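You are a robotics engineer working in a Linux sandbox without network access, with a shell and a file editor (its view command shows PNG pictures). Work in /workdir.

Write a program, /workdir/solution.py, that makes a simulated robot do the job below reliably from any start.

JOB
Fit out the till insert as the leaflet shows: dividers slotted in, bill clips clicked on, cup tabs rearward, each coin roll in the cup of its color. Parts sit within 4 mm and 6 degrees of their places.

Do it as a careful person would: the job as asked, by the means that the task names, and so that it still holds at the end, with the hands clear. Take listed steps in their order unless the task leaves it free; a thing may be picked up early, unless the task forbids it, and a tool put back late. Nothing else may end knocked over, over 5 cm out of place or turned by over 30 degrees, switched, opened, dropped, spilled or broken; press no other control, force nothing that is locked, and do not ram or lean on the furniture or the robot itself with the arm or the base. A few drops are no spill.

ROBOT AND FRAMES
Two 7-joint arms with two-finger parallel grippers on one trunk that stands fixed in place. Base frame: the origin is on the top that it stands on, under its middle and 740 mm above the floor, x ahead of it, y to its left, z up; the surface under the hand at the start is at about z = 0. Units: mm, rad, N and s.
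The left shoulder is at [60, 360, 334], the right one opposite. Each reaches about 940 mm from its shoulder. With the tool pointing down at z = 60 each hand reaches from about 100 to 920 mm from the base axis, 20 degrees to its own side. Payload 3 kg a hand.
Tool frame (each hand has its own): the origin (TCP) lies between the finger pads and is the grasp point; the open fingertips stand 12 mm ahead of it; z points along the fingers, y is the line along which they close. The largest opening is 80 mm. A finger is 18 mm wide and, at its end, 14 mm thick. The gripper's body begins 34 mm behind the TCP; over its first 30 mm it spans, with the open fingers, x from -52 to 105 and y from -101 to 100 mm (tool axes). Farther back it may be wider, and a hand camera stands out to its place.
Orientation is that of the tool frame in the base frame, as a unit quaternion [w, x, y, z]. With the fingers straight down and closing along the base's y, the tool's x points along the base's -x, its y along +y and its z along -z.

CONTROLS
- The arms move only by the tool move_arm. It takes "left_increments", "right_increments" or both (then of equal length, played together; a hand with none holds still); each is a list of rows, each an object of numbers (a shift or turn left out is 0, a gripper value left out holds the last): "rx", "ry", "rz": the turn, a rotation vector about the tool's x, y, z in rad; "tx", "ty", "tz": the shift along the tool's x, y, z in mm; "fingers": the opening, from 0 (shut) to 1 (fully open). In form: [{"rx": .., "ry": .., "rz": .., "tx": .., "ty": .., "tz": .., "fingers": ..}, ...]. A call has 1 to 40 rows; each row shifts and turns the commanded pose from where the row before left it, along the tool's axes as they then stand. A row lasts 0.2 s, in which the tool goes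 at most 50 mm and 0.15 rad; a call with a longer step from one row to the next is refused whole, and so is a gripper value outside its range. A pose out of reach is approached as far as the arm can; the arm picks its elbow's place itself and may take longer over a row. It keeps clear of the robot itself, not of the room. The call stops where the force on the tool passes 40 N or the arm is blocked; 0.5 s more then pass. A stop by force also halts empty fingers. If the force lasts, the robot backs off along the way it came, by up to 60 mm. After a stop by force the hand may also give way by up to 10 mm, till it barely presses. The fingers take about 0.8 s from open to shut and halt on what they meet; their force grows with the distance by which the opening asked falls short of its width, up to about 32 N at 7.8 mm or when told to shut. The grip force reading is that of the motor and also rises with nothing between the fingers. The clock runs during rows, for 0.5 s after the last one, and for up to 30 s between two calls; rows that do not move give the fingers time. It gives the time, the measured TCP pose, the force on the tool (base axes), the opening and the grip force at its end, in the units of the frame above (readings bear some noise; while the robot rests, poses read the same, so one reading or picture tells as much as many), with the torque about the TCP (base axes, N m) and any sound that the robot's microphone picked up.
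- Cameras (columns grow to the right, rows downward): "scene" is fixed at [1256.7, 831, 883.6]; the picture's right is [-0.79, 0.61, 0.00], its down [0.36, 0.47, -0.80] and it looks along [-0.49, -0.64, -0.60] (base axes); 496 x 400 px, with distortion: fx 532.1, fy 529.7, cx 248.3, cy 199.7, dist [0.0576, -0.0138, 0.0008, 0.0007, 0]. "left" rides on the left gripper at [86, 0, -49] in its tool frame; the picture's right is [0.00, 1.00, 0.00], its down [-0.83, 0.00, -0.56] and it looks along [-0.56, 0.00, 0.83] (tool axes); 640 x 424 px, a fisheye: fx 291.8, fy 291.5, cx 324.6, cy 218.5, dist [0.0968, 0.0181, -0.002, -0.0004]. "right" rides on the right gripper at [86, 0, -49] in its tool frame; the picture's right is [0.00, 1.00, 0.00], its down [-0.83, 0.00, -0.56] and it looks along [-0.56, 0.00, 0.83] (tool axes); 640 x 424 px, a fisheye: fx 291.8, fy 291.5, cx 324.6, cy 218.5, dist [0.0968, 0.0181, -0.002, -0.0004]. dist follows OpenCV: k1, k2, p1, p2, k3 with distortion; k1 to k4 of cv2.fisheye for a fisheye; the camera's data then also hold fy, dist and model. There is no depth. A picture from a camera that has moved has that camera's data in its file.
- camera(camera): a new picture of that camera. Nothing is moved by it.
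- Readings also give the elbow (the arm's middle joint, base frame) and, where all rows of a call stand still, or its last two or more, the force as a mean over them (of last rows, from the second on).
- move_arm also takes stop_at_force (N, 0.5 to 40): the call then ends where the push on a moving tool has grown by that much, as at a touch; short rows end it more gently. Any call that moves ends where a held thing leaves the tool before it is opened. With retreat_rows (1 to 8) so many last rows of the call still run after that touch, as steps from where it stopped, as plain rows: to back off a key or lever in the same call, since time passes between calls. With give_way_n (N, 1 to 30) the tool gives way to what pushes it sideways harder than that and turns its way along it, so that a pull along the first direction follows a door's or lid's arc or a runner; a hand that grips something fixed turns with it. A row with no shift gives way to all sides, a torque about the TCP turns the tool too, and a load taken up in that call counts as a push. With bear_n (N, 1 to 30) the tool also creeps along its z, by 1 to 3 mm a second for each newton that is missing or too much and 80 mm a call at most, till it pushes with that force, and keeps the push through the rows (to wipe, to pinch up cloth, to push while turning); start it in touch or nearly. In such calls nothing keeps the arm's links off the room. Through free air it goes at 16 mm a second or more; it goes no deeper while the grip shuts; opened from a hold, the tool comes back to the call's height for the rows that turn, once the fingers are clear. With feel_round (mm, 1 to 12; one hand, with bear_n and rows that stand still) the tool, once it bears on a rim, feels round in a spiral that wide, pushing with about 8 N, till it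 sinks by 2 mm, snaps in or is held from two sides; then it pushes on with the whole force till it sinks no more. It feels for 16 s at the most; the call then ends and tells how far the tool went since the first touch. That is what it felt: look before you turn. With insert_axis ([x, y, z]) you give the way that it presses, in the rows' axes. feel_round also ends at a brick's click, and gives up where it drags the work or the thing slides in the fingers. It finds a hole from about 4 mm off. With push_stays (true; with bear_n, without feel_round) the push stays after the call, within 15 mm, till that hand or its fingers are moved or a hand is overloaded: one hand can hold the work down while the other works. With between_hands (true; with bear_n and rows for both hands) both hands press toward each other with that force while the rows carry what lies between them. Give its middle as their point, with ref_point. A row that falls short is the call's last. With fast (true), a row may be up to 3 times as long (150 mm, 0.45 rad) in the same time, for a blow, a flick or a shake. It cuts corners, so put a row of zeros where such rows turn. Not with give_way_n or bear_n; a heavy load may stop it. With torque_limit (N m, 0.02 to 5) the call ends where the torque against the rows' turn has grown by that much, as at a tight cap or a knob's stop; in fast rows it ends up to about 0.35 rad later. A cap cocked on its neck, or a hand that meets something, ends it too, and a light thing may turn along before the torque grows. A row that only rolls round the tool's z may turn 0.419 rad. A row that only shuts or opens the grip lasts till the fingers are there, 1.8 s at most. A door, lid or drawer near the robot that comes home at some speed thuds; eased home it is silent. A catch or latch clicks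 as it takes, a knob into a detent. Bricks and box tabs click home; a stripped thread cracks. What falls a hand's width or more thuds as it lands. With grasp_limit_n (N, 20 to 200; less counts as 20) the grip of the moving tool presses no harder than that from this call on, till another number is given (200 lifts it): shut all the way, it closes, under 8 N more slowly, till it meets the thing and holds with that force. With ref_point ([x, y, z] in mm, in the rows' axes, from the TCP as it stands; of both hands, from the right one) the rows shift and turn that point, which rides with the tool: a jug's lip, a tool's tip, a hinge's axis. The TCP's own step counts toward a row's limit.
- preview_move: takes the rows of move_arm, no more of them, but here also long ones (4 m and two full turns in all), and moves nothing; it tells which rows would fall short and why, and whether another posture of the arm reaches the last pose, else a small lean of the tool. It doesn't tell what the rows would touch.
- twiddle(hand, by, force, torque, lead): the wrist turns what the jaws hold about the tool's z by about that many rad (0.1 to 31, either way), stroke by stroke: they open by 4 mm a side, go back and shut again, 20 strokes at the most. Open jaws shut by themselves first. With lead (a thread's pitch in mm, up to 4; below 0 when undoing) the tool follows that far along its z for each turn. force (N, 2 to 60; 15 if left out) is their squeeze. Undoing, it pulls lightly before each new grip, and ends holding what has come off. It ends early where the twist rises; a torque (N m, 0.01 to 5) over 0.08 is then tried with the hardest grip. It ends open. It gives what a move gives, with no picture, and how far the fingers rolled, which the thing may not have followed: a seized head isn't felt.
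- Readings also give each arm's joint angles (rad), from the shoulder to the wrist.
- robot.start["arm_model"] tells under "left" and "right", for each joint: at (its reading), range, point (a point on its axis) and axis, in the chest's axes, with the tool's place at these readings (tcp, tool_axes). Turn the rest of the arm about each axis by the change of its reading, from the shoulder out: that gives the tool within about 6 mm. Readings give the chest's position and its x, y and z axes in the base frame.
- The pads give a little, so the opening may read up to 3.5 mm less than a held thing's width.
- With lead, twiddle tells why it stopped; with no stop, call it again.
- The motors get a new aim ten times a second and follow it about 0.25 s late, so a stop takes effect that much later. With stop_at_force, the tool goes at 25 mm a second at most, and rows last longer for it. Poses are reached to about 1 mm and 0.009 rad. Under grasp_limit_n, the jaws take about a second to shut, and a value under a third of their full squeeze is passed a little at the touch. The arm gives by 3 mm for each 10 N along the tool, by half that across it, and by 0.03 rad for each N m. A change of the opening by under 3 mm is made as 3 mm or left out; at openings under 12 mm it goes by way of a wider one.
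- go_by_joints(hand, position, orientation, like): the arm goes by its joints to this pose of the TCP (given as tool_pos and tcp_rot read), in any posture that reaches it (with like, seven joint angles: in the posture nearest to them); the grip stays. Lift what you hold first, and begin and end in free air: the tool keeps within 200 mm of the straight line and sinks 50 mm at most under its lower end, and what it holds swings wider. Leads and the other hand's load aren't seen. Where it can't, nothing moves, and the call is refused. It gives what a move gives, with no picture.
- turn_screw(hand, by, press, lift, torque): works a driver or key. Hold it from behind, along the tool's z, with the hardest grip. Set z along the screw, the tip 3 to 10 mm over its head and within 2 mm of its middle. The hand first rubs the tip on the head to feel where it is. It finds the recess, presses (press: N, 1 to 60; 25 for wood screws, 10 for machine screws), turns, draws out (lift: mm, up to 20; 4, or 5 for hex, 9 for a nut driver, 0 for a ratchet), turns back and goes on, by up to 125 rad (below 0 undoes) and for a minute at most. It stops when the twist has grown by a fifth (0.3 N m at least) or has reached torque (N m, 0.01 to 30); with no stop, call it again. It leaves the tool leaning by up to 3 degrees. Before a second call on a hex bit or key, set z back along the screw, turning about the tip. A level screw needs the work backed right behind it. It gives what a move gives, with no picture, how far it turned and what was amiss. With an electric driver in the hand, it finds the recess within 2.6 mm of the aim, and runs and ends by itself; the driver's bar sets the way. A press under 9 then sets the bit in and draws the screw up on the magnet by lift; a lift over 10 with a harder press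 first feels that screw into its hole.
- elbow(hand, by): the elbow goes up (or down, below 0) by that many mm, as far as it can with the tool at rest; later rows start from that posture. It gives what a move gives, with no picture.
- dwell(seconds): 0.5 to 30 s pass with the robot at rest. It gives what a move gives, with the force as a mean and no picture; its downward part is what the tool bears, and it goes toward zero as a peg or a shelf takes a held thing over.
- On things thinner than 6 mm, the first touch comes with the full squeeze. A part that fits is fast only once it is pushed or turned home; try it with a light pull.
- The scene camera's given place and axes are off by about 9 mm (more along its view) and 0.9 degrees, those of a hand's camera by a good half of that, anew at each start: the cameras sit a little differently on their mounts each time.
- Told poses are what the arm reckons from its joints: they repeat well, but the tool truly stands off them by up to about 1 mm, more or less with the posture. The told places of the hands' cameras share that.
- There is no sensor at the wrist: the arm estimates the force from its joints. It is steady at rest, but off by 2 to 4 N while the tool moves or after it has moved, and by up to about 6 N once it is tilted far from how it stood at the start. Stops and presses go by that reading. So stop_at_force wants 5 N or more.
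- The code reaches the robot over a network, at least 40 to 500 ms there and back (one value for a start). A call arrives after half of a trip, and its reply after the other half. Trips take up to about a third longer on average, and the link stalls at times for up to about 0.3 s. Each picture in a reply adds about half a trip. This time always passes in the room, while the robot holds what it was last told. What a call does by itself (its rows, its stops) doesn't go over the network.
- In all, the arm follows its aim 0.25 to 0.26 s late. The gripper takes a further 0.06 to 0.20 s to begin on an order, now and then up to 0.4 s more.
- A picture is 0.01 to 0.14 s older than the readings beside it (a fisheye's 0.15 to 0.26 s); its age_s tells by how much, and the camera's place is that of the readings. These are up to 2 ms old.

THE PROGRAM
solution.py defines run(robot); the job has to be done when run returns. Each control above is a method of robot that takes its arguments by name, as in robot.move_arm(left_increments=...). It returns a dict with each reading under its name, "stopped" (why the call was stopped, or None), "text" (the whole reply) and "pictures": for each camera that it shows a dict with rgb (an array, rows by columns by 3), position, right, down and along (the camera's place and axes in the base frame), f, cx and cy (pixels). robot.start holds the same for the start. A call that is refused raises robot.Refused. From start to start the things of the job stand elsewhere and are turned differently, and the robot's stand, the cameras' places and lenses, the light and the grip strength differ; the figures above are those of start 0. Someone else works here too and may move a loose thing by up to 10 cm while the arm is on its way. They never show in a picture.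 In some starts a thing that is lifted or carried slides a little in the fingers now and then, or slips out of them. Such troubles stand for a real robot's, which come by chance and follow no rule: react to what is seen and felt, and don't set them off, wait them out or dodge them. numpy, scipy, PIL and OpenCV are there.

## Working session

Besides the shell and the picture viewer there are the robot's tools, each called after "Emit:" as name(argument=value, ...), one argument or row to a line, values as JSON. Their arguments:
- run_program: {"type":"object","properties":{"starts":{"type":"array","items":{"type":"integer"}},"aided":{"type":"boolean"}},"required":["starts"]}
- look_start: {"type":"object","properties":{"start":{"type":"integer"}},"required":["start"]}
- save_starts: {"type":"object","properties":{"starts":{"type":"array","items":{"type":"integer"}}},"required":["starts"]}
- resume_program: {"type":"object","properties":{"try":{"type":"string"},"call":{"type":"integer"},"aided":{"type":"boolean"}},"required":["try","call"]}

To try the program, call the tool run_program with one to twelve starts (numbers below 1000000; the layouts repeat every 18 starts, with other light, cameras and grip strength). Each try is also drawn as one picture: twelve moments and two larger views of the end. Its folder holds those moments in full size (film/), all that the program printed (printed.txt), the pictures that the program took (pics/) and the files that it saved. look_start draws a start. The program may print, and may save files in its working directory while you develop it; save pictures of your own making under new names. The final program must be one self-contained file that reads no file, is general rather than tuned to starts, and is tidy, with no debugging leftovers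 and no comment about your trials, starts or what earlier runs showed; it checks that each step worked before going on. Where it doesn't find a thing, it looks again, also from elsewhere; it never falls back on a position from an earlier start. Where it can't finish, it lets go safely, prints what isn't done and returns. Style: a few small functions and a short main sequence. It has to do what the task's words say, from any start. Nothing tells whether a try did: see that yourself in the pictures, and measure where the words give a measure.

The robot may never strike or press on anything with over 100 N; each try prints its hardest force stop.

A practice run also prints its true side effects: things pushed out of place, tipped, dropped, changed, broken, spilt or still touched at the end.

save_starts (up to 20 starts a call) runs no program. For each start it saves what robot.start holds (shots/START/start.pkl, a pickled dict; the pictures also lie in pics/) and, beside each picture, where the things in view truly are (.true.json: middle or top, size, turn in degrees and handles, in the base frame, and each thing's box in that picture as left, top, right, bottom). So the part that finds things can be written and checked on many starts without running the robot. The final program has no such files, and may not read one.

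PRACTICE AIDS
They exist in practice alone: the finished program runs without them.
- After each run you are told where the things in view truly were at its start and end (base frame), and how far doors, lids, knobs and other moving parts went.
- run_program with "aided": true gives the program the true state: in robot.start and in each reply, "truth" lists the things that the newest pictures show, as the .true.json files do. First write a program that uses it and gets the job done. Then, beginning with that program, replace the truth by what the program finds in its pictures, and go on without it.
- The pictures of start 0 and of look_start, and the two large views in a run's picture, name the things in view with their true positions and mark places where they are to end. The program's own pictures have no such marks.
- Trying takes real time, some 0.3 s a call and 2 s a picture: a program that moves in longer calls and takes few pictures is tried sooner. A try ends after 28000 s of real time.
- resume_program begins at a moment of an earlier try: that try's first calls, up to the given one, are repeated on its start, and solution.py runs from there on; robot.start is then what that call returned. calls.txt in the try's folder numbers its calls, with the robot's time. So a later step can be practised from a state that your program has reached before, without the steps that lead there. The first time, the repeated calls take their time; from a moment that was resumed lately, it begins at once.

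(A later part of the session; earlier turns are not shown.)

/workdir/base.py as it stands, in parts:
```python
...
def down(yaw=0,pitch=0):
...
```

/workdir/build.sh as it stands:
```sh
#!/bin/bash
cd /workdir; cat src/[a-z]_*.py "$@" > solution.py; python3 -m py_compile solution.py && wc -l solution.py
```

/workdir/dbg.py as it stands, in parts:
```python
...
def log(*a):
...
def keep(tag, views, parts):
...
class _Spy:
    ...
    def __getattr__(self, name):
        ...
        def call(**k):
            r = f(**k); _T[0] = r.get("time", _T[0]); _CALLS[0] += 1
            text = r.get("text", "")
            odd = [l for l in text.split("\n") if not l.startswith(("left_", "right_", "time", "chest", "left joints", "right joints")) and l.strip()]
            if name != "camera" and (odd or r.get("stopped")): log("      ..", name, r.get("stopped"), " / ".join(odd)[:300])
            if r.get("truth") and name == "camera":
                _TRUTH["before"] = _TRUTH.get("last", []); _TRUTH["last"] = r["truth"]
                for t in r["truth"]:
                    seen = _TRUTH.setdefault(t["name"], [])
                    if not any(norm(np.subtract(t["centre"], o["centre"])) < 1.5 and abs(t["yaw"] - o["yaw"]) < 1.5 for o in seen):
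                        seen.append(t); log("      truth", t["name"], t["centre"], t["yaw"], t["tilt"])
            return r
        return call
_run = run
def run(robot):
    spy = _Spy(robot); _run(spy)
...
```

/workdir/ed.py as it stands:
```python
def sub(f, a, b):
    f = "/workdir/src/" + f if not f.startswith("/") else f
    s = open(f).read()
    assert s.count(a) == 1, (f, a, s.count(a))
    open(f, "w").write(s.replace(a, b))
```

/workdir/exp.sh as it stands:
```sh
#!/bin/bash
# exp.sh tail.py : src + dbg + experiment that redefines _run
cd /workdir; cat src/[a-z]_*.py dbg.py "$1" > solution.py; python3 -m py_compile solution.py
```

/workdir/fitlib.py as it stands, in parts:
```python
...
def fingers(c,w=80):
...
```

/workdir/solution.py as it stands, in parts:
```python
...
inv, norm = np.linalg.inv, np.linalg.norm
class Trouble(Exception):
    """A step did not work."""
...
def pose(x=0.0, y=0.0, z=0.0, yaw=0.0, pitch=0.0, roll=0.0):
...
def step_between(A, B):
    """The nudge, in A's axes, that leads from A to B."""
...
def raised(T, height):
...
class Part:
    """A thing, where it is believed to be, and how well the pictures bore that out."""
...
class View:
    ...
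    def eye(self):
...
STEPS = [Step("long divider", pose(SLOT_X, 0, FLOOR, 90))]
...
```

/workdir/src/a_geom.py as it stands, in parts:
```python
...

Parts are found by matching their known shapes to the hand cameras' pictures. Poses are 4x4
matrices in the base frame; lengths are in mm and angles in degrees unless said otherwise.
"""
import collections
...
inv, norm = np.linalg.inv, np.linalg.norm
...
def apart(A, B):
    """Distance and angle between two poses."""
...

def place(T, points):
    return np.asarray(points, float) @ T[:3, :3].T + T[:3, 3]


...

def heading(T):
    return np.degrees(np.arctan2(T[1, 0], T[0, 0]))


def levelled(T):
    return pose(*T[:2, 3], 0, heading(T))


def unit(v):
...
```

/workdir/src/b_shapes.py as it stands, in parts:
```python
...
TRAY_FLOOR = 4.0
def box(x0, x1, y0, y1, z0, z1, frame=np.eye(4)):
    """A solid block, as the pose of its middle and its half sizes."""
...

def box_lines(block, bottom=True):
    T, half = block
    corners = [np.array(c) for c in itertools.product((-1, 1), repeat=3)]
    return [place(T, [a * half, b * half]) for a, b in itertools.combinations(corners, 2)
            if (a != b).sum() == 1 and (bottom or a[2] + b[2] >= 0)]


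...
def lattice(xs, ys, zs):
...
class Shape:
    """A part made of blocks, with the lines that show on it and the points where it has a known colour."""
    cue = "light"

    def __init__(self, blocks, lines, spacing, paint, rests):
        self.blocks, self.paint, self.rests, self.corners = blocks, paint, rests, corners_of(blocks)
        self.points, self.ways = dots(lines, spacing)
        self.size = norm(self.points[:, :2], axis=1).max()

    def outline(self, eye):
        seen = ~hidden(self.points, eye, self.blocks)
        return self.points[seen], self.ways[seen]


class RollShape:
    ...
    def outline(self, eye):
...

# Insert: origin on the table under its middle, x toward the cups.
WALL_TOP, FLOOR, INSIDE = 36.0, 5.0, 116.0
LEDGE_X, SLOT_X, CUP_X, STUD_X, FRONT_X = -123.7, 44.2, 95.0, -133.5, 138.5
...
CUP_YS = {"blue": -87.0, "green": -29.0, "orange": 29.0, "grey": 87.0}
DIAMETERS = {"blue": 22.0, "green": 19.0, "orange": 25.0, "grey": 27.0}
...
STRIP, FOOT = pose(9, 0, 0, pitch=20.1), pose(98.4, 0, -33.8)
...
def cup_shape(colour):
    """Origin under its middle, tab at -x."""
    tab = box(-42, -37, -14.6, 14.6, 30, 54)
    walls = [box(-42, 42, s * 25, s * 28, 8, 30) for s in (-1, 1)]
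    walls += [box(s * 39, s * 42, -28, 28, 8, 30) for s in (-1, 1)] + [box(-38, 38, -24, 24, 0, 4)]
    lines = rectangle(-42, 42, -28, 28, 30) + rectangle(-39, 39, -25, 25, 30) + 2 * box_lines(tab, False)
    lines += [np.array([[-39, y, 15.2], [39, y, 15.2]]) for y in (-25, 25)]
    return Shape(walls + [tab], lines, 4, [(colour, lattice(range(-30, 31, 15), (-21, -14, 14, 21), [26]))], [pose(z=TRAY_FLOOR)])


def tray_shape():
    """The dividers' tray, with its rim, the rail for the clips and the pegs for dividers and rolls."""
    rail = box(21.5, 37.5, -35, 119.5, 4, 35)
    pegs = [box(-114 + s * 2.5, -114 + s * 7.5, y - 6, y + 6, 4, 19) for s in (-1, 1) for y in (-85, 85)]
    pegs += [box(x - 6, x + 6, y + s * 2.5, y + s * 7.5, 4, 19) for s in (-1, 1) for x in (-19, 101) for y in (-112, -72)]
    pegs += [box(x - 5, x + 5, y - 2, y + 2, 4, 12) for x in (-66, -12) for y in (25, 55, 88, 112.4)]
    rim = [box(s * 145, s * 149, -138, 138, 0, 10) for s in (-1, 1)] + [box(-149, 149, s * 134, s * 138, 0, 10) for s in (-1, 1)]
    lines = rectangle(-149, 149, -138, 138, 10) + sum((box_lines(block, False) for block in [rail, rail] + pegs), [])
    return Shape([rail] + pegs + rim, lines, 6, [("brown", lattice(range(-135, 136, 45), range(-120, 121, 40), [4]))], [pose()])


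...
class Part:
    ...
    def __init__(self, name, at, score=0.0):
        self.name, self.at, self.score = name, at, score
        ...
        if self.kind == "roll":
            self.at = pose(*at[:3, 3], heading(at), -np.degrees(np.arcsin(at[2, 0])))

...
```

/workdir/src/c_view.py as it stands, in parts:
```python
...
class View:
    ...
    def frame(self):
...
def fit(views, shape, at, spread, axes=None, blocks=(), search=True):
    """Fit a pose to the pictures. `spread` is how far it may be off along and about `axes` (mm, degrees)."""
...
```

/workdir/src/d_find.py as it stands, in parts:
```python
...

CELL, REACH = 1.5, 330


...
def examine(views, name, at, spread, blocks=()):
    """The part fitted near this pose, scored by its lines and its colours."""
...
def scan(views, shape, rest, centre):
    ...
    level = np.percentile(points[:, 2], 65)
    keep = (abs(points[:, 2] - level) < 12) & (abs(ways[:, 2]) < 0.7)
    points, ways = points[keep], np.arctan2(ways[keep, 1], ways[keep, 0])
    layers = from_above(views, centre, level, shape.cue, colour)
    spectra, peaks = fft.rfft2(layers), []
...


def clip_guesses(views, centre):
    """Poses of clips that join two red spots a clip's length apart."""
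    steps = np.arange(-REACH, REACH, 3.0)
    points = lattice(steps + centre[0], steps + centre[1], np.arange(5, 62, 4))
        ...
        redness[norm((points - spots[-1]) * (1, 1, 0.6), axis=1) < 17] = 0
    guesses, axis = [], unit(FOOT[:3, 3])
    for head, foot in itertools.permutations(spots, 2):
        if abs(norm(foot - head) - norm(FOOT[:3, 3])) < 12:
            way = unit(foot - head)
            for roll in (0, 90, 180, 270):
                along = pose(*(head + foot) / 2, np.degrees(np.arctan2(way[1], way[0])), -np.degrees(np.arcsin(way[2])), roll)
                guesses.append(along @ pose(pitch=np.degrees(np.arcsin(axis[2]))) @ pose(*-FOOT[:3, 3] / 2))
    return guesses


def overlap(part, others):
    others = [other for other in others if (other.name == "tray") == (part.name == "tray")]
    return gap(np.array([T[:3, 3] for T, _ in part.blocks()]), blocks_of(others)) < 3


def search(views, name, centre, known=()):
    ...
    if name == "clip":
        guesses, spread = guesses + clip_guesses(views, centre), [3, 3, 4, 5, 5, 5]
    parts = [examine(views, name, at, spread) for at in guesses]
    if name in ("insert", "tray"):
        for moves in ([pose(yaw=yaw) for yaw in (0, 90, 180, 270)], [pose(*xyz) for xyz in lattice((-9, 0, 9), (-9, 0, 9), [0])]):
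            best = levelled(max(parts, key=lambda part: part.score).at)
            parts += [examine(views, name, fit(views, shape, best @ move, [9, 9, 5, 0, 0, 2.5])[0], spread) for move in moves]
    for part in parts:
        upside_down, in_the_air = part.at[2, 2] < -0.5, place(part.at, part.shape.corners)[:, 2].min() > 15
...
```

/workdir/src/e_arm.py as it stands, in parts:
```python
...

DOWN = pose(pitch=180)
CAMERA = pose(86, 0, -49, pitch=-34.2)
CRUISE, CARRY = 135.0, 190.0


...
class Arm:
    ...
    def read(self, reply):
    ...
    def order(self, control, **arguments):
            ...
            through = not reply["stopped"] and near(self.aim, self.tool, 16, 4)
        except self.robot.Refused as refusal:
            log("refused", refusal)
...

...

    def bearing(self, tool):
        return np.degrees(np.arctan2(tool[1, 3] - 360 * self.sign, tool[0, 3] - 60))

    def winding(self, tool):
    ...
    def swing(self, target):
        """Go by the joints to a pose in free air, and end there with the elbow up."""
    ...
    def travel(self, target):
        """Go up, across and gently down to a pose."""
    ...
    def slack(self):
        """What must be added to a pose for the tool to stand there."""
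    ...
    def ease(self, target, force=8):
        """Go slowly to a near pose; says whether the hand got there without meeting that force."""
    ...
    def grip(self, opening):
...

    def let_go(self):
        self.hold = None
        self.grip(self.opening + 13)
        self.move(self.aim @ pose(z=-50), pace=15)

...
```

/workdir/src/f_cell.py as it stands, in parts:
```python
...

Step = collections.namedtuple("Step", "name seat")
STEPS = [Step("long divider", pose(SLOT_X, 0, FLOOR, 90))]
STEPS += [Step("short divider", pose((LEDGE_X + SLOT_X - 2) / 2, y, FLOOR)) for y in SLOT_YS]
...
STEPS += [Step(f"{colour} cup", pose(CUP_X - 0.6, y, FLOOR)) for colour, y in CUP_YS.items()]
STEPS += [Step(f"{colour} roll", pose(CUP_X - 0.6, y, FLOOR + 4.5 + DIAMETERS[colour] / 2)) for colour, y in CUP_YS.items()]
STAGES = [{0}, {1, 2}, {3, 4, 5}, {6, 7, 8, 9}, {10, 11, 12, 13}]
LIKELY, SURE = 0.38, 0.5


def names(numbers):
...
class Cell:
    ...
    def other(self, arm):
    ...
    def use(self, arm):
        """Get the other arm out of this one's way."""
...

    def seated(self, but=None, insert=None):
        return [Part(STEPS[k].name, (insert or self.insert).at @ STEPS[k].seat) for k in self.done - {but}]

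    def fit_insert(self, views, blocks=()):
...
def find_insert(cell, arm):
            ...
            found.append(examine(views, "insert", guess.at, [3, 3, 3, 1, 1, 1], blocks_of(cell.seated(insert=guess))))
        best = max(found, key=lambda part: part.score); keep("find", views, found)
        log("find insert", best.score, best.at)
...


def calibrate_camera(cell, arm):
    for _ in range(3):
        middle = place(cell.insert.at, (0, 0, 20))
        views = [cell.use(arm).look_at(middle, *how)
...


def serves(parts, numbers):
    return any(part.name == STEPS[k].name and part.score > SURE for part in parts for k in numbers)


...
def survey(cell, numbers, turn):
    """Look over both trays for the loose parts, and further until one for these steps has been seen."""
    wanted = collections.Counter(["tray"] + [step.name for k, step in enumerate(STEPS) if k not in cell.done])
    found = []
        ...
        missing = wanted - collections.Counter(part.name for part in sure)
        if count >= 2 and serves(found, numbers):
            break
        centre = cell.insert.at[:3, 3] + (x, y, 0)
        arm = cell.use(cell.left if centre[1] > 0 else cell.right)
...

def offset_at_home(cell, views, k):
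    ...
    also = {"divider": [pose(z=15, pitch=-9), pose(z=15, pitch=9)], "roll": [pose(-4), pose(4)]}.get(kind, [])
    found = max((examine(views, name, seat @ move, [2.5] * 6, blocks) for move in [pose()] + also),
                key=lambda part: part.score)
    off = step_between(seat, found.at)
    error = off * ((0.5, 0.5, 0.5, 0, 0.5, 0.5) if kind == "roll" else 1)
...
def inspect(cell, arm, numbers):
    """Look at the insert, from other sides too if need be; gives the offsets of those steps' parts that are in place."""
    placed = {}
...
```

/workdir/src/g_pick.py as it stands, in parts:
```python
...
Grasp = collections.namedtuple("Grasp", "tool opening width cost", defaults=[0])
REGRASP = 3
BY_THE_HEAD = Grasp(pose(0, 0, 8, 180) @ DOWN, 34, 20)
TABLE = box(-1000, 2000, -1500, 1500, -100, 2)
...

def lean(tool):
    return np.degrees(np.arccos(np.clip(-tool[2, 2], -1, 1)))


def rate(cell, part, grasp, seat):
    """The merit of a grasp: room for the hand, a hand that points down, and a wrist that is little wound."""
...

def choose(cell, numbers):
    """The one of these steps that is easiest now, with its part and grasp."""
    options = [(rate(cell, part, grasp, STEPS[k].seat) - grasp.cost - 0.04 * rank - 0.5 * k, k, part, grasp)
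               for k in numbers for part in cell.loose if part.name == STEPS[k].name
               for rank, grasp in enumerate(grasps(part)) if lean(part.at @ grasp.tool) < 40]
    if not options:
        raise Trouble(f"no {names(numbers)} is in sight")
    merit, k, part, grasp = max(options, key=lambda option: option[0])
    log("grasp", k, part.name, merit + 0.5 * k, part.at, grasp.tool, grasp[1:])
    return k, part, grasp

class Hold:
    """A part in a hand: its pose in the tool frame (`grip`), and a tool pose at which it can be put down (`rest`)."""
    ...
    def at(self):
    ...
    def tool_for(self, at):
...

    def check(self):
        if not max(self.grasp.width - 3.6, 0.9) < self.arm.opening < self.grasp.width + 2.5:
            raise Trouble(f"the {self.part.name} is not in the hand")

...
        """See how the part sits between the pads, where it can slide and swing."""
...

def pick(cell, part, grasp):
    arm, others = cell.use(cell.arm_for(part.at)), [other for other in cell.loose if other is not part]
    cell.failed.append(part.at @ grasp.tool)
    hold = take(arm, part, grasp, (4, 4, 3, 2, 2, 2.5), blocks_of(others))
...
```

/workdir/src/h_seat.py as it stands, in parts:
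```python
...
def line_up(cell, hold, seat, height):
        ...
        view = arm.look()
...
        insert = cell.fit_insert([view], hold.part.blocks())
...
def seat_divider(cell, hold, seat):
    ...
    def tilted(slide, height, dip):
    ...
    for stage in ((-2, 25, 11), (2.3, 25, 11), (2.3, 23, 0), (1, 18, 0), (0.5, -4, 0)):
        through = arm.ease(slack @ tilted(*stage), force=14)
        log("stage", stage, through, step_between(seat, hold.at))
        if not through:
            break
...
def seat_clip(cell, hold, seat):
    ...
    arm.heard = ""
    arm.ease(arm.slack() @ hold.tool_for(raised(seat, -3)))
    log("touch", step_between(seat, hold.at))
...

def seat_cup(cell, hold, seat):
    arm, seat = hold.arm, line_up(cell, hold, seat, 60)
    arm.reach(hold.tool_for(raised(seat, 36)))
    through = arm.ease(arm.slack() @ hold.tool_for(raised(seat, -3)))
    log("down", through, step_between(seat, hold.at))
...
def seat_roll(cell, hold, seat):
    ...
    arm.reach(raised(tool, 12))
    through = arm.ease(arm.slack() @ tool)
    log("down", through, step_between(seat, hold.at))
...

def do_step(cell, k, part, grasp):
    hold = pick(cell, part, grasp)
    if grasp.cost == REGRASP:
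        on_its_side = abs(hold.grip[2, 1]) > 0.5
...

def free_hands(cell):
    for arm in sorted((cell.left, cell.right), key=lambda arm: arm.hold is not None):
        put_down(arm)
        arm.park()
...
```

```bash
cd /workdir && rm -rf src_bak_1230 && cp -r src src_bak_inline_logs && cp dbg.py dbg_old.py && cat > /tmp/e.py <<'EOF'
import sys,re,glob; sys.path.insert(0,'/workdir')
from ed import sub
for f in glob.glob('/workdir/src/*.py'):
    s=open(f).read()
    s=re.sub(r'^ +(log|keep)\(.*\n','',s,flags=re.M)
    s=re.sub(r'; (log|keep)\(.*$','',s,flags=re.M)
    open(f,'w').write(s)
sub("e_arm.py","Refused as refusal:","Refused:")
sub("g_pick.py",'''    merit, k, part, grasp = max(options, key=lambda option: option[0])
    return k, part, grasp
''','''    return max(options, key=lambda option: option[0])[1:]
''')
sub("h_seat.py",'''        through = arm.ease(slack @ tilted(*stage), force=14)
        if not through:
''','''        if not arm.ease(slack @ tilted(*stage), force=14):
''')
sub("h_seat.py","    through = arm.ease(arm.slack() @ hold.tool_for(raised(seat, -3)))","    arm.ease(arm.slack() @ hold.tool_for(raised(seat, -3)))")
sub("h_seat.py","    through = arm.ease(arm.slack() @ tool)","    arm.ease(arm.slack() @ tool)")
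sub("h_seat.py","hold.measure(view, *[(0, 2.2, 0, 0.1, 0, 0.5)] * divider)","hold.measure(view, (0, 2.2, 0, 0.1, 0, 0.5) if divider else PLAY)")
sub("g_pick.py","def measure(self, view, spread=(3, 1.5, 3, 0.3, 3, 1)):","def measure(self, view, spread=PLAY):")
sub("g_pick.py",'''REGRASP = 3
''','''REGRASP = 3  # the cost of a grasp by which the part cannot be seated
PLAY = (3, 1.5, 3, 0.3, 3, 1)  # how far a held part may have shifted and turned, in the tool's axes
''')
sub("g_pick.py","""see how the part sits between the pads, where it can slide and swing.""".replace("see","See"),"See how the part sits between the pads; `spread` is how far it may have slid and swung.")
EOF
python3 /tmp/e.py; cat > /tmp/d.py <<'EOF'
s=open('/workdir/dbg_old.py').read()
s=s.replace("_run = run\n", '''import sys as _sys
_LAST = {}
def _wrap(owner, name, after):
    f = owner[name] if isinstance(owner, dict) else getattr(owner, name)
    def g(*a, **k):
        caller = _sys._getframe(1)
        r = f(*a, **k); after(r, caller, *a, **k); return r
    owner.__setitem__(name, g) if isinstance(owner, dict) else setattr(owner, name, g)
_G = globals()
def _on_fit(r, c, views, shape, at, *a, **k):
    if c.f_code.co_name == "fit_insert":
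        log("insert", r[1], step_between(at, r[0])); keep("insert", views, [Part("insert", r[0])])
    if c.f_code.co_name == "take": _LAST["refit"] = views, at
    _LAST.setdefault("fits", []).append(r); del _LAST["fits"][:-3]
_wrap(_G, "fit", _on_fit)
def _on_agreement(r, c, views, shape, at, *a):
    if c.f_code.co_name == "take":
        V, old = _LAST.pop("refit"); name = c.f_locals["part"].name
        log("refit", name, r, step_between(pose(*old[:3, 3]), at @ inv(old) @ pose(*old[:3, 3]))); keep("refit", V, [Part(name, at)])
    if c.f_code.co_name == "calibrate_camera": log("calibrated", r, step_between(np.eye(4), views[0].mount), at)
_wrap(_G, "agreement", _on_agreement)
def _on_examine(r, c, views, *a, **k):
    if c.f_code.co_name == "find_insert": log("find insert", r.score, r.at)
    if "offset_at_home" in c.f_code.co_qualname: _LAST.setdefault("home", []).append(r)
_wrap(_G, "examine", _on_examine)
def _on_home(r, c, cell, views, k):
    p = max(_LAST.pop("home"), key=lambda p: p.score)
    log("home?", p.name, p.score, step_between(cell.insert.at @ STEPS[k].seat, p.at), r is not None); keep("home", views, [p])
_wrap(_G, "offset_at_home", _on_home)
def _on_search(r, c, views, name, centre, *a):
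    if c.f_code.co_name == "survey":
        log("survey", c.f_locals["y"], name, *[(round(p.score, 2), p.at) for p in r[:c.f_locals["wanted"][name] + 1] if p.score > .25])
        if _LAST.get("sv") != id(views[0]): _LAST["sv"] = id(views[0]); keep("survey", views, [])
_wrap(_G, "search", _on_search)
_wrap(_G, "choose", lambda r, c, cell, n: log("grasp", r[0], r[1].name, rate(cell, r[1], r[2], STEPS[r[0]].seat) - r[2].cost, r[1].at, r[2].tool, r[2][1:]))
_wrap(_G, "shut", lambda r, c, arm, g: log("closed", c.f_locals["part"].name, arm.opening, step_between(c.f_locals["target"], arm.tool)))
_measure = Hold.measure
def _m(self, view, *a):
    before = self.grip; _LAST["fits"] = []
    try: _measure(self, view, *a)
    finally:
        sc = [s for at, s in _LAST["fits"] if at is self.part.at]
        if sc: log("in hand", self.part.name, sc[0], step_between(np.eye(4), self.grip @ inv(before)), "w", self.arm.opening); keep("hand", [view], [Part(self.part.name, self.part.at)])
Hold.measure = _m
def _on_ease(r, c, arm, *a, **k):
    n, L = c.f_code.co_name, c.f_locals
    if n == "seat_divider": log("stage", L["stage"], r, step_between(L["seat"], arm.hold.at))
    elif n.startswith("seat_"): log("down", r, step_between(L["seat"], arm.hold.at))
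    elif n == "take" and not r: log("touched early", step_between(L["target"], arm.tool))
    elif n in ("put_down", "push_roll"): log(n, r, arm.tool)
_wrap(Arm, "ease", _on_ease)
_wrap(Arm, "let_go", lambda r, c, arm: log("let go", c.f_code.co_name))
Trouble.__init__ = lambda self, text: log("TROUBLE", text)
_run = run
''').replace("            r = f(**k); _T[0]", '''            try: r = f(**k)
            except self.Refused as e: _CALLS[0] += 1; log("refused", e); raise
            _T[0]''').replace('''            if r.get("truth") and''','''            if r.get("truth") and''')
open('/workdir/dbg.py','w').write(s)
EOF
python3 /tmp/d.py; grep -n "except self.Refused" -A3 dbg.py; ./build.sh dbg.py; awk 'length>120 {print FILENAME":"FNR": "length}' src/*.py; python3 -m pyflakes solution.py 2>&1 | head
```

```text
31:            except self.Refused as e: _CALLS[0] += 1; log("refused", e); raise
32-            _T[0] = r.get("time", _T[0]); _CALLS[0] += 1
33-            text = r.get("text", "")
34-            odd = [l for l in text.split("\n") if not l.startswith(("left_", "right_", "time", "chest", "left joints", "right joints")) and l.strip()]
1336 solution.py
src/b_shapes.py:157: 130
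src/b_shapes.py:164: 122
src/b_shapes.py:166: 129
src/b_shapes.py:168: 128
src/d_find.py:82: 126
src/d_find.py:101: 130
src/d_find.py:103: 126
src/f_cell.py:8: 124
src/f_cell.py:124: 121
python3.13: No module named pyflakes
```

```bash
cd /workdir && cat > /tmp/e.py <<'EOF'
import sys,re,glob; sys.path.insert(0,'/workdir')
from ed import sub
sub("a_geom.py",'''Parts are found by matching their known shapes to the hand cameras' pictures. Poses are 4x4
matrices in the base frame; lengths are in mm and angles in degrees unless said otherwise.
''','''Parts are found by matching their known shapes to the hand cameras' pictures. Each one is picked,
measured in the hand against the insert, seated by touch, and then looked at in its place. After a
mishap the hands are freed, everything is looked for anew and the step is tried again.

Poses are 4x4 matrices in the base frame; lengths are in mm and angles in degrees.
''')
sub("a_geom.py",'''def place(T, points):
''','''def place(T, points):
    """Points given in T's axes, in the outer ones."""
''')
sub("b_shapes.py",'''    return Shape(walls + [tab], lines, 4, [(colour, lattice(range(-30, 31, 15), (-21, -14, 14, 21), [26]))], [pose(z=TRAY_FLOOR)])
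''','''    paint = [(colour, lattice(range(-30, 31, 15), (-21, -14, 14, 21), [26]))]
    return Shape(walls + [floor, tab], lines, 4, paint, [pose(z=TRAY_FLOOR)])
''')
sub("b_shapes.py","    tab = box(-42, -37, -14.6, 14.6, 30, 54)","    floor, tab = box(-38, 38, -24, 24, 0, 4), box(-42, -37, -14.6, 14.6, 30, 54)")
sub("b_shapes.py"," + [box(-38, 38, -24, 24, 0, 4)]\n","\n")
sub("b_shapes.py",'''    pegs += [box(x - 6, x + 6, y + s * 2.5, y + s * 7.5, 4, 19) for s in (-1, 1) for x in (-19, 101) for y in (-112, -72)]
''','''    pegs += [box(x - 6, x + 6, y + s * 2.5, y + s * 7.5, 4, 19)
             for s in (-1, 1) for x in (-19, 101) for y in (-112, -72)]
''')
sub("b_shapes.py",'''    rim = [box(s * 145, s * 149, -138, 138, 0, 10) for s in (-1, 1)] + [box(-149, 149, s * 134, s * 138, 0, 10) for s in (-1, 1)]
''','''    rim = [box(s * 145, s * 149, -138, 138, 0, 10) for s in (-1, 1)]
    rim += [box(-149, 149, s * 134, s * 138, 0, 10) for s in (-1, 1)]
''')
sub("b_shapes.py",'''    return Shape([rail] + pegs + rim, lines, 6, [("brown", lattice(range(-135, 136, 45), range(-120, 121, 40), [4]))], [pose()])
''','''    paint = [("brown", lattice(range(-135, 136, 45), range(-120, 121, 40), [TRAY_FLOOR]))]
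    return Shape([rail] + pegs + rim, lines, 6, paint, [pose()])
''')
sub("b_shapes.py",'''    """A part made of blocks, with the lines that show on it and the points where it has a known colour."""
''','''    """A part made of blocks: the lines that show on it, points of known colour, and the poses it may rest in."""
''')
sub("b_shapes.py",'''    def outline(self, eye):
        seen =''','''    def outline(self, eye):
        """Points on the lines that are seen from the eye, and the lines' directions."""
        seen =''')
sub("b_shapes.py",'''def box_lines(block, bottom=True):
''','''def box_lines(block, bottom=True):
    """The block's edges, with or without those round its bottom."""
''')
sub("b_shapes.py",'''# Insert: origin on the table under its middle, x toward the cups.
''','''# Insert: origin on the table under its middle, x toward the cups, the ledge with the studs at -x.
''')
sub("d_find.py",'''CELL, REACH = 1.5, 330
''','''GRID, REACH = 1.5, 330  # the step and the half width of the area that a search covers
''')
s=open('/workdir/src/d_find.py').read(); s=re.sub(r'\bCELL\b','GRID',s); s=s.replace('keep = (abs','flat = (abs').replace('points[keep], np.arctan2(ways[keep, 1], ways[keep, 0])','points[flat], np.arctan2(ways[flat, 1], ways[flat, 0])'); open('/workdir/src/d_find.py','w').write(s)
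sub("d_find.py",'''    guesses, axis = [], unit(FOOT[:3, 3])
    for head, foot in itertools.permutations(spots, 2):
        if abs(norm(foot - head) - norm(FOOT[:3, 3])) < 12:
            way = unit(foot - head)
            for roll in (0, 90, 180, 270):
                along = pose(*(head + foot) / 2, np.degrees(np.arctan2(way[1], way[0])), -np.degrees(np.arcsin(way[2])), roll)
                guesses.append(along @ pose(pitch=np.degrees(np.arcsin(axis[2]))) @ pose(*-FOOT[:3, 3] / 2))
    return guesses
''','''    span = FOOT[:3, 3]
    return [pose(*(head + foot) / 2, *pointing(foot - head), roll) @ inv(pose(*span / 2, *pointing(span)))
            for head, foot in itertools.permutations(spots, 2) if abs(norm(foot - head) - norm(span)) < 12
            for roll in (0, 90, 180, 270)]
''')
sub("d_find.py",'''def clip_guesses(views, centre):
    """Poses of clips that join two red spots a clip's length apart."""
''','''def red_spots(views, centre):
    """The places near the centre that look red in all views."""
''')
sub("d_find.py",'''    span = FOOT[:3, 3]
''','''    return spots


def clip_guesses(spots):
    """Poses of clips that join two red spots a clip's length apart."""
    span = FOOT[:3, 3]
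''')
sub("d_find.py","clip_guesses(views, centre), [3","clip_guesses(red_spots(views, centre)), [3")
sub("a_geom.py",'''def heading(T):
    return np.degrees(np.arctan2(T[1, 0], T[0, 0]))


def levelled(T):
    return pose(*T[:2, 3], 0, heading(T))
''','''def pointing(way):
    """The yaw and pitch that turn x this way."""
    return np.degrees([np.arctan2(way[1], way[0]), -np.arctan2(way[2], norm(way[:2]))])


def levelled(T):
    """The pose set flat on the table."""
    return pose(*T[:2, 3], 0, pointing(T[:3, 0])[0])
''')
sub("b_shapes.py","self.at = pose(*at[:3, 3], heading(at), -np.degrees(np.arcsin(at[2, 0])))","self.at = pose(*at[:3, 3], *pointing(at[:3, 0]))")
sub("d_find.py",'''        for moves in ([pose(yaw=yaw) for yaw in (0, 90, 180, 270)], [pose(*xyz) for xyz in lattice((-9, 0, 9), (-9, 0, 9), [0])]):
            best = levelled(max(parts, key=lambda part: part.score).at)
            parts += [examine(views, name, fit(views, shape, best @ move, [9, 9, 5, 0, 0, 2.5])[0], spread) for move in moves]
''','''        turns = [pose(yaw=yaw) for yaw in (0, 90, 180, 270)]
        shifts = [pose(*shift) for shift in lattice((-9, 0, 9), (-9, 0, 9), [0])]
        for moves in (turns, shifts):
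            best = levelled(best_of(parts).at)
            guesses = [fit(views, shape, best @ move, [9, 9, 5, 0, 0, 2.5])[0] for move in moves]
            parts += [examine(views, name, at, spread) for at in guesses]
''')
sub("d_find.py",'''def overlap(part, others):
''','''def best_of(parts):
    return max(parts, key=lambda part: part.score)


def overlap(part, others):
    """Whether the part would be where one of the others is. Things on the tray don't clash with it."""
''')
sub("f_cell.py","best = max(found, key=lambda part: part.score)","best = best_of(found)")
sub("f_cell.py",'''    found = max((examine(views, name, seat @ move, [2.5] * 6, blocks) for move in [pose()] + also),
                key=lambda part: part.score)
''','''    found = best_of(examine(views, name, seat @ move, [2.5] * 6, blocks) for move in [pose()] + also)
''')
sub("f_cell.py",'''STEPS += [Step(f"{colour} roll", pose(CUP_X - 0.6, y, FLOOR + 4.5 + DIAMETERS[colour] / 2)) for colour, y in CUP_YS.items()]
STAGES = [{0}, {1, 2}, {3, 4, 5}, {6, 7, 8, 9}, {10, 11, 12, 13}]
LIKELY, SURE = 0.38, 0.5
''','''STEPS += [Step(f"{colour} roll", pose(CUP_X - 0.6, y, FLOOR + 4.5 + DIAMETERS[colour] / 2))
          for colour, y in CUP_YS.items()]
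STAGES = [{0}, {1, 2}, {3, 4, 5}, {6, 7, 8, 9}, {10, 11, 12, 13}]  # the leaflet's order; free within a stage
LIKELY, SURE = 0.38, 0.5  # scores of a part's match
''')
sub("f_cell.py",'''Step = collections.namedtuple("Step", "name seat")
''','''# A part and its place in the insert's frame.
Step = collections.namedtuple("Step", "name seat")
''')
sub("f_cell.py",'''"""Look at the insert, from other sides too if need be; gives the offsets of those steps' parts that are in place."""''','''"""Look at the insert, from more sides if need be; gives the offset of each step's part that is in place."""''')
sub("f_cell.py",'''def calibrate_camera(cell, arm):
''','''def calibrate_camera(cell, arm):
    """Look at the empty insert from five sides to find how this hand's camera sits on its mount."""
''')
sub("f_cell.py",'''def serves(parts, numbers):
''','''def serves(parts, numbers):
    """Whether a part for one of these steps is surely among the parts."""
''')
sub("f_cell.py",'''    def seated(self, but=None, insert=None):
''','''    def seated(self, but=None, insert=None):
        """The parts that have been seated, in the insert as known or as given."""
''')
sub("e_arm.py",'''DOWN = pose(pitch=180)
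CAMERA = pose(86, 0, -49, pitch=-34.2)
CRUISE, CARRY = 135.0, 190.0
''','''DOWN = pose(pitch=180)
CAMERA = pose(86, 0, -49, pitch=-34.2)
CRUISE, CARRY = 135.0, 190.0  # the least heights at which an empty and a full hand travel
''')
sub("e_arm.py",'''    def bearing(self, tool):
''','''    def bearing(self, tool):
        """The direction of the tool from the shoulder."""
''')
sub("e_arm.py",'''    def let_go(self):
''','''    def let_go(self):
        """Open the fingers a little and draw back."""
''')
sub("g_pick.py",'''def lean(tool):
''','''def lean(tool):
    """How far the fingers are from pointing straight down."""
''')
sub("g_pick.py",'''def pick(cell, part, grasp):
''','''def pick(cell, part, grasp):
    """Take the part and lift it. The grasp counts as failed unless that works."""
''')
sub("g_pick.py",'''    def check(self):
''','''    def check(self):
        """The opening tells whether the part is still between the fingers."""
''')
sub("h_seat.py",'''def seat_cup(cell, hold, seat):
''','''def seat_cup(cell, hold, seat):
    """Lower the cup until it stands on the insert's floor."""
''')
sub("h_seat.py",'''def do_step(cell, k, part, grasp):
''','''def do_step(cell, k, part, grasp):
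    """Pick the part, take it anew if the grasp won't do for seating, seat it, and see that it is in place."""
''')
sub("h_seat.py",'''def free_hands(cell):
''','''def free_hands(cell):
    """Put down whatever is held and park both arms."""
''')
EOF
python3 /tmp/e.py; grep -n "heading" src/*.py; cat > /tmp/t6.py <<'EOF'
import sys; sys.path.insert(0,'/workdir')
from dev import *
rng=np.random.default_rng(1); head=rng.normal(size=3)*50; foot=head+unit(rng.normal(size=3))*104
way=unit(foot-head); axis=unit(FOOT[:3,3]); G=clip_guesses([head,foot])
for roll,g in zip((0,90,180,270),G):
    along = pose(*(head + foot) / 2, np.degrees(np.arctan2(way[1], way[0])), -np.degrees(np.arcsin(way[2])), roll)
    print(abs(along @ pose(pitch=np.degrees(np.arcsin(axis[2]))) @ pose(*-FOOT[:3, 3] / 2)-g).max())
EOF
python3 /tmp/t6.py; ./build.sh dbg.py; awk 'length>120 {print FILENAME":"FNR": "length}' src/*.py; cat src/f_cell.py src/h_seat.py | tail -130
```

```text
2.948752353404416e-13
1.3500311979441904e-13
3.197442310920451e-14
1.7763568394002505e-13
1369 solution.py
    arm.reach(hold.tool_for(raised(seat, 11)))
    arm.heard = ""
    arm.ease(arm.slack() @ hold.tool_for(raised(seat, -3)))
    if height_over(hold, seat) > 4.5:
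        arm.play([{}] * 3, bear_n=30, feel_round=4)
    for _ in range(12):
        if "snap" not in arm.heard and arm.push < 28:
            arm.move(raised(arm.aim, -1.5))
    arm.move(arm.tool)
    return "snap" in arm.heard


def seat_cup(cell, hold, seat):
    """Lower the cup until it stands on the insert's floor."""
    arm, seat = hold.arm, line_up(cell, hold, seat, 60)
    arm.reach(hold.tool_for(raised(seat, 36)))
    arm.ease(arm.slack() @ hold.tool_for(raised(seat, -3)))
    return height_over(hold, seat) < 3.5


def seat_roll(cell, hold, seat):
    """Lower the roll into its cup as far as the rim lets the fingertips go."""
    arm, seat = hold.arm, line_up(cell, hold, seat, 70)
    tool = hold.tool_for(seat)
    tool = raised(tool, FLOOR + 30 + 13.5 - tool[2, 3])
    arm.reach(raised(tool, 12))
    arm.ease(arm.slack() @ tool)
    return near(arm.tool, tool, 4, 4)


SEATING = {"divider": seat_divider, "clip": seat_clip, "cup": seat_cup, "roll": seat_roll}


def seat_part(cell, hold, seat):
    """Seat the held part, lining it up anew if it does not go home, and let go of it."""
    arm, part = hold.arm, hold.part
    if part.kind == "roll" or part.name == "short divider":
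        seat = min((seat, seat @ pose(yaw=180)), key=lambda at: abs(arm.winding(hold.tool_for(cell.insert.at @ at))))
    for shift in ((0, 0), (-1.5, 0), (-0.5, 1.2), (-0.5, -1.2)):
        home = SEATING[part.kind](cell, hold, pose(*shift) @ seat)
        hold.check()
        if home:
            arm.let_go()
            return
        arm.move(raised(arm.aim, 40), pace=8)
        find_insert(cell, arm)
    raise Trouble(f"the {part.name} does not go home")


def push_roll(cell, arm, k, shift):
    """Draw a roll along its cup with the fingertips resting on it."""
    seat = cell.insert.at @ STEPS[k].seat
    top = seat @ pose(5, 0, SHAPES[STEPS[k].name].radius + 12) @ DOWN
    arm.grip(10)
    arm.travel(raised(top, 30))
    arm.reach(raised(top, 4))
    if not arm.ease(raised(arm.aim, -10), force=5):
        arm.move(pose(*seat[:3, 0] * shift) @ arm.aim, pace=0.7, bear_n=6)
    arm.move(raised(arm.aim, 60))


def confirm(cell, arm, k):
    """Count step k as done if its part is seen in place. A roll near one end of its cup is drawn to the middle."""
    for tries_left in (2, 1, 0):
        off = inspect(cell, arm, {k}).get(k)
        if off is None:
            return False
        if not (tries_left and "roll" in STEPS[k].name and abs(off[0]) > 2.4):
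            cell.done.add(k)
            return True
        push_roll(cell, arm, k, -off[0])


# ---------------------------------------------------------------- the job

def do_step(cell, k, part, grasp):
    """Pick the part, take it anew if the grasp won't do for seating, seat it, and see that it is in place."""
    hold = pick(cell, part, grasp)
    if grasp.cost == REGRASP:
        on_its_side = abs(hold.grip[2, 1]) > 0.5
        hold = hand_over(cell, hold, STEPS[k].seat) if on_its_side else by_way_of_rail(cell, hold)
    seat_part(cell, hold, STEPS[k].seat)
    if not confirm(cell, hold.arm, k):
        raise Trouble(f"the {part.name} is not in its place")


def free_hands(cell):
    """Put down whatever is held and park both arms."""
    for arm in sorted((cell.left, cell.right), key=lambda arm: arm.hold is not None):
        put_down(arm)
        arm.park()


def do_one_of(cell, numbers):
    """Do one of these steps; after a mishap, free the hands, look at everything anew and try again."""
    k = None
    for attempt, turn in enumerate((0, 30, -30, 60, 0, 30, -30, 60)):
        try:
            if attempt:
                free_hands(cell)
                find_insert(cell, cell.right)
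            if k is not None and STEPS[k].name != "clip" and confirm(cell, cell.right, k):
                return
            if attempt or not serves(cell.loose, numbers):
                survey(cell, numbers, turn)
            k, part, grasp = choose(cell, numbers)
            return do_step(cell, k, part, grasp)
        except Trouble as trouble:
            print(f"Trying again: {trouble}.")
    raise Trouble("too many attempts have failed")


def run(robot):
    cell, everything = Cell(robot), set(range(len(STEPS)))
    try:
        find_insert(cell, cell.left)
        for arm in (cell.left, cell.right):
            calibrate_camera(cell, arm)
        for _ in range(3):
            for stage in STAGES:
                while stage - cell.done:
                    do_one_of(cell, stage - cell.done)
            cell.done = set(inspect(cell, cell.right, everything))
            if cell.done == everything:
                break
    except Trouble as trouble:
        print(f"Giving up: {trouble}.")
    with contextlib.suppress(Trouble):
        free_hands(cell)
    print("Done." if cell.done == everything else f"Not done: {names(everything - cell.done)}.")
```

```bash
cd /workdir && cat > /tmp/t7.py <<'EOF'
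import glob,re
for f in sorted(glob.glob('/workdir/runs/0[123]*_start*/log.txt')):
    t0=None
    L=open(f).read().split('\n')
    for i,l in enumerate(L):
        m=re.match(r'\s*(\d+) c\d+ closed ([a-z ]+)',l)
        if m: t0,name=int(m[1]),m[2]
        if t0 and ('left the tool' in l or 'has slipped' in l):
            print(f.split('/')[-2],name,'+%d s'%(int(l.split()[0])-t0),'left' if 'left the' in l else 'slid', 'thud' if 'thud' in l else '', l.split()[3]); t0=None
EOF
python3 /tmp/t7.py
```

```text
015_start19 clip  +12 s slid  the
015_start19 clip  +12 s slid  the
015_start19 clip  +12 s slid  the
015_start19 clip  +12 s slid  the
015_start19 clip  +12 s slid  the
016_start19 green roll  +9 s slid  the
016_start19 green roll  +14 s slid  the
016_start19 green roll  +8 s slid  the
016_start19 green roll  +9 s slid  the
016_start32 clip  +12 s slid  the
022_start21 green roll  +1 s left  move_arm
022_start21 orange roll  +1 s left  move_arm
023_start30 clip  +2 s left  move_arm
023_start33 blue roll  +2 s left  move_arm
024_start38 clip  +2 s left  move_arm
025_start49 blue roll  +11 s slid  the
025_start49 blue roll  +2 s left  move_arm
028_start49 green roll  +2 s left  move_arm
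028_start49 grey roll  +10 s left  move_arm
028_start53 clip  +13 s slid  the
028_start53 green roll  +4 s left  move_arm
028_start53 green roll  +2 s left  move_arm
028_start57 clip  +3 s left  move_arm
030_start49 blue roll  +2 s left  move_arm
030_start59 long divider  +169 s slid  the
030_start61 clip  +2 s left  move_arm
031_start69 blue roll  +1 s left  move_arm
031_start69 blue roll  +3 s left thud move_arm
031_start69 grey roll  +6 s left thud move_arm
```

```bash
cd /workdir && cat > /tmp/e.py <<'EOF'
import sys,re,glob; sys.path.insert(0,'/workdir')
from ed import sub
sub("f_cell.py",'''    """Look over both trays for the loose parts, and further until one for these steps has been seen."""
''','''    """Look over both trays for the loose parts; if one for these steps is missing, over the insert and farther out."""
''')
sub("f_cell.py",'''        if count >= 2 and serves(found, numbers):
            break
''','''        if count >= 2 + any(missing[STEPS[k].name] for k in numbers) and serves(found, numbers):
            break
''')
sub("g_pick.py",'''def choose(cell, numbers):
''','''def seat_is_free(cell, k, part):
    """Whether no loose thing but this part lies in the place of step k."""
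    others = [other for other in cell.loose if other is not part and other.score > SURE]
    return not overlap(Part(part.name, cell.insert.at @ STEPS[k].seat), others)


def choose(cell, numbers):
''')
sub("g_pick.py","for part in cell.loose if part.name == STEPS[k].name\n","for part in cell.loose if part.name == STEPS[k].name and seat_is_free(cell, k, part)\n")
EOF
python3 /tmp/e.py; cat > x3.py <<'EOF'


# ---- practice only: deliberate drops, to try the recovery
PLAN = {(526, -28): [("clip", 1, "hover")], (509, 51): [("clip", 2, "over")], (524, -50): [("clip", 1, "up")],
        (516, 65): [("roll", 1, "over")], (512, 48): [("roll", 2, "bills")], (507, 50): [("cup", 1, "lift"), ("cup", 3, "hover")],
        (508, 43): [("divider", 2, "lift")], (506, 54): [("roll", 3, "mid")]}
_seat_part, _count, _plan = seat_part, collections.Counter(), []
def seat_part(cell, hold, seat):
    arm, kind = hold.arm, hold.part.kind; _count[kind] += 1
    for k, n, where in _plan:
        if (k, n) == (kind, _count[kind]):
            goal = hold.tool_for(cell.insert.at @ seat); top = raised(goal, CARRY - goal[2, 3]); up = raised(arm.aim, CARRY - arm.aim[2, 3])
            mid = up.copy(); mid[:3, 3] = (up[:3, 3] + top[:3, 3]) / 2
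            cell.use(arm).travel({"hover": raised(goal, 25 if kind == "clip" else 60), "over": top, "up": up, "lift": arm.aim, "bills": pose(-90) @ top, "mid": mid}[where]) if where != "lift" else 0
            log("DROP", kind, where); arm.grip(arm.opening + 8); arm.robot.dwell(seconds=1); arm.grip(0); hold.check()
    return _seat_part(cell, hold, seat)
_run0 = _run
def _run(robot):
    c = [t for t in robot.start["truth"] if t["name"] == "till insert"][0]["centre"]
    _plan[:] = PLAN[round(c[0]), round(c[1])]
    _run0(robot)
EOF
./exp.sh x3.py
```

```text
(no output)
```

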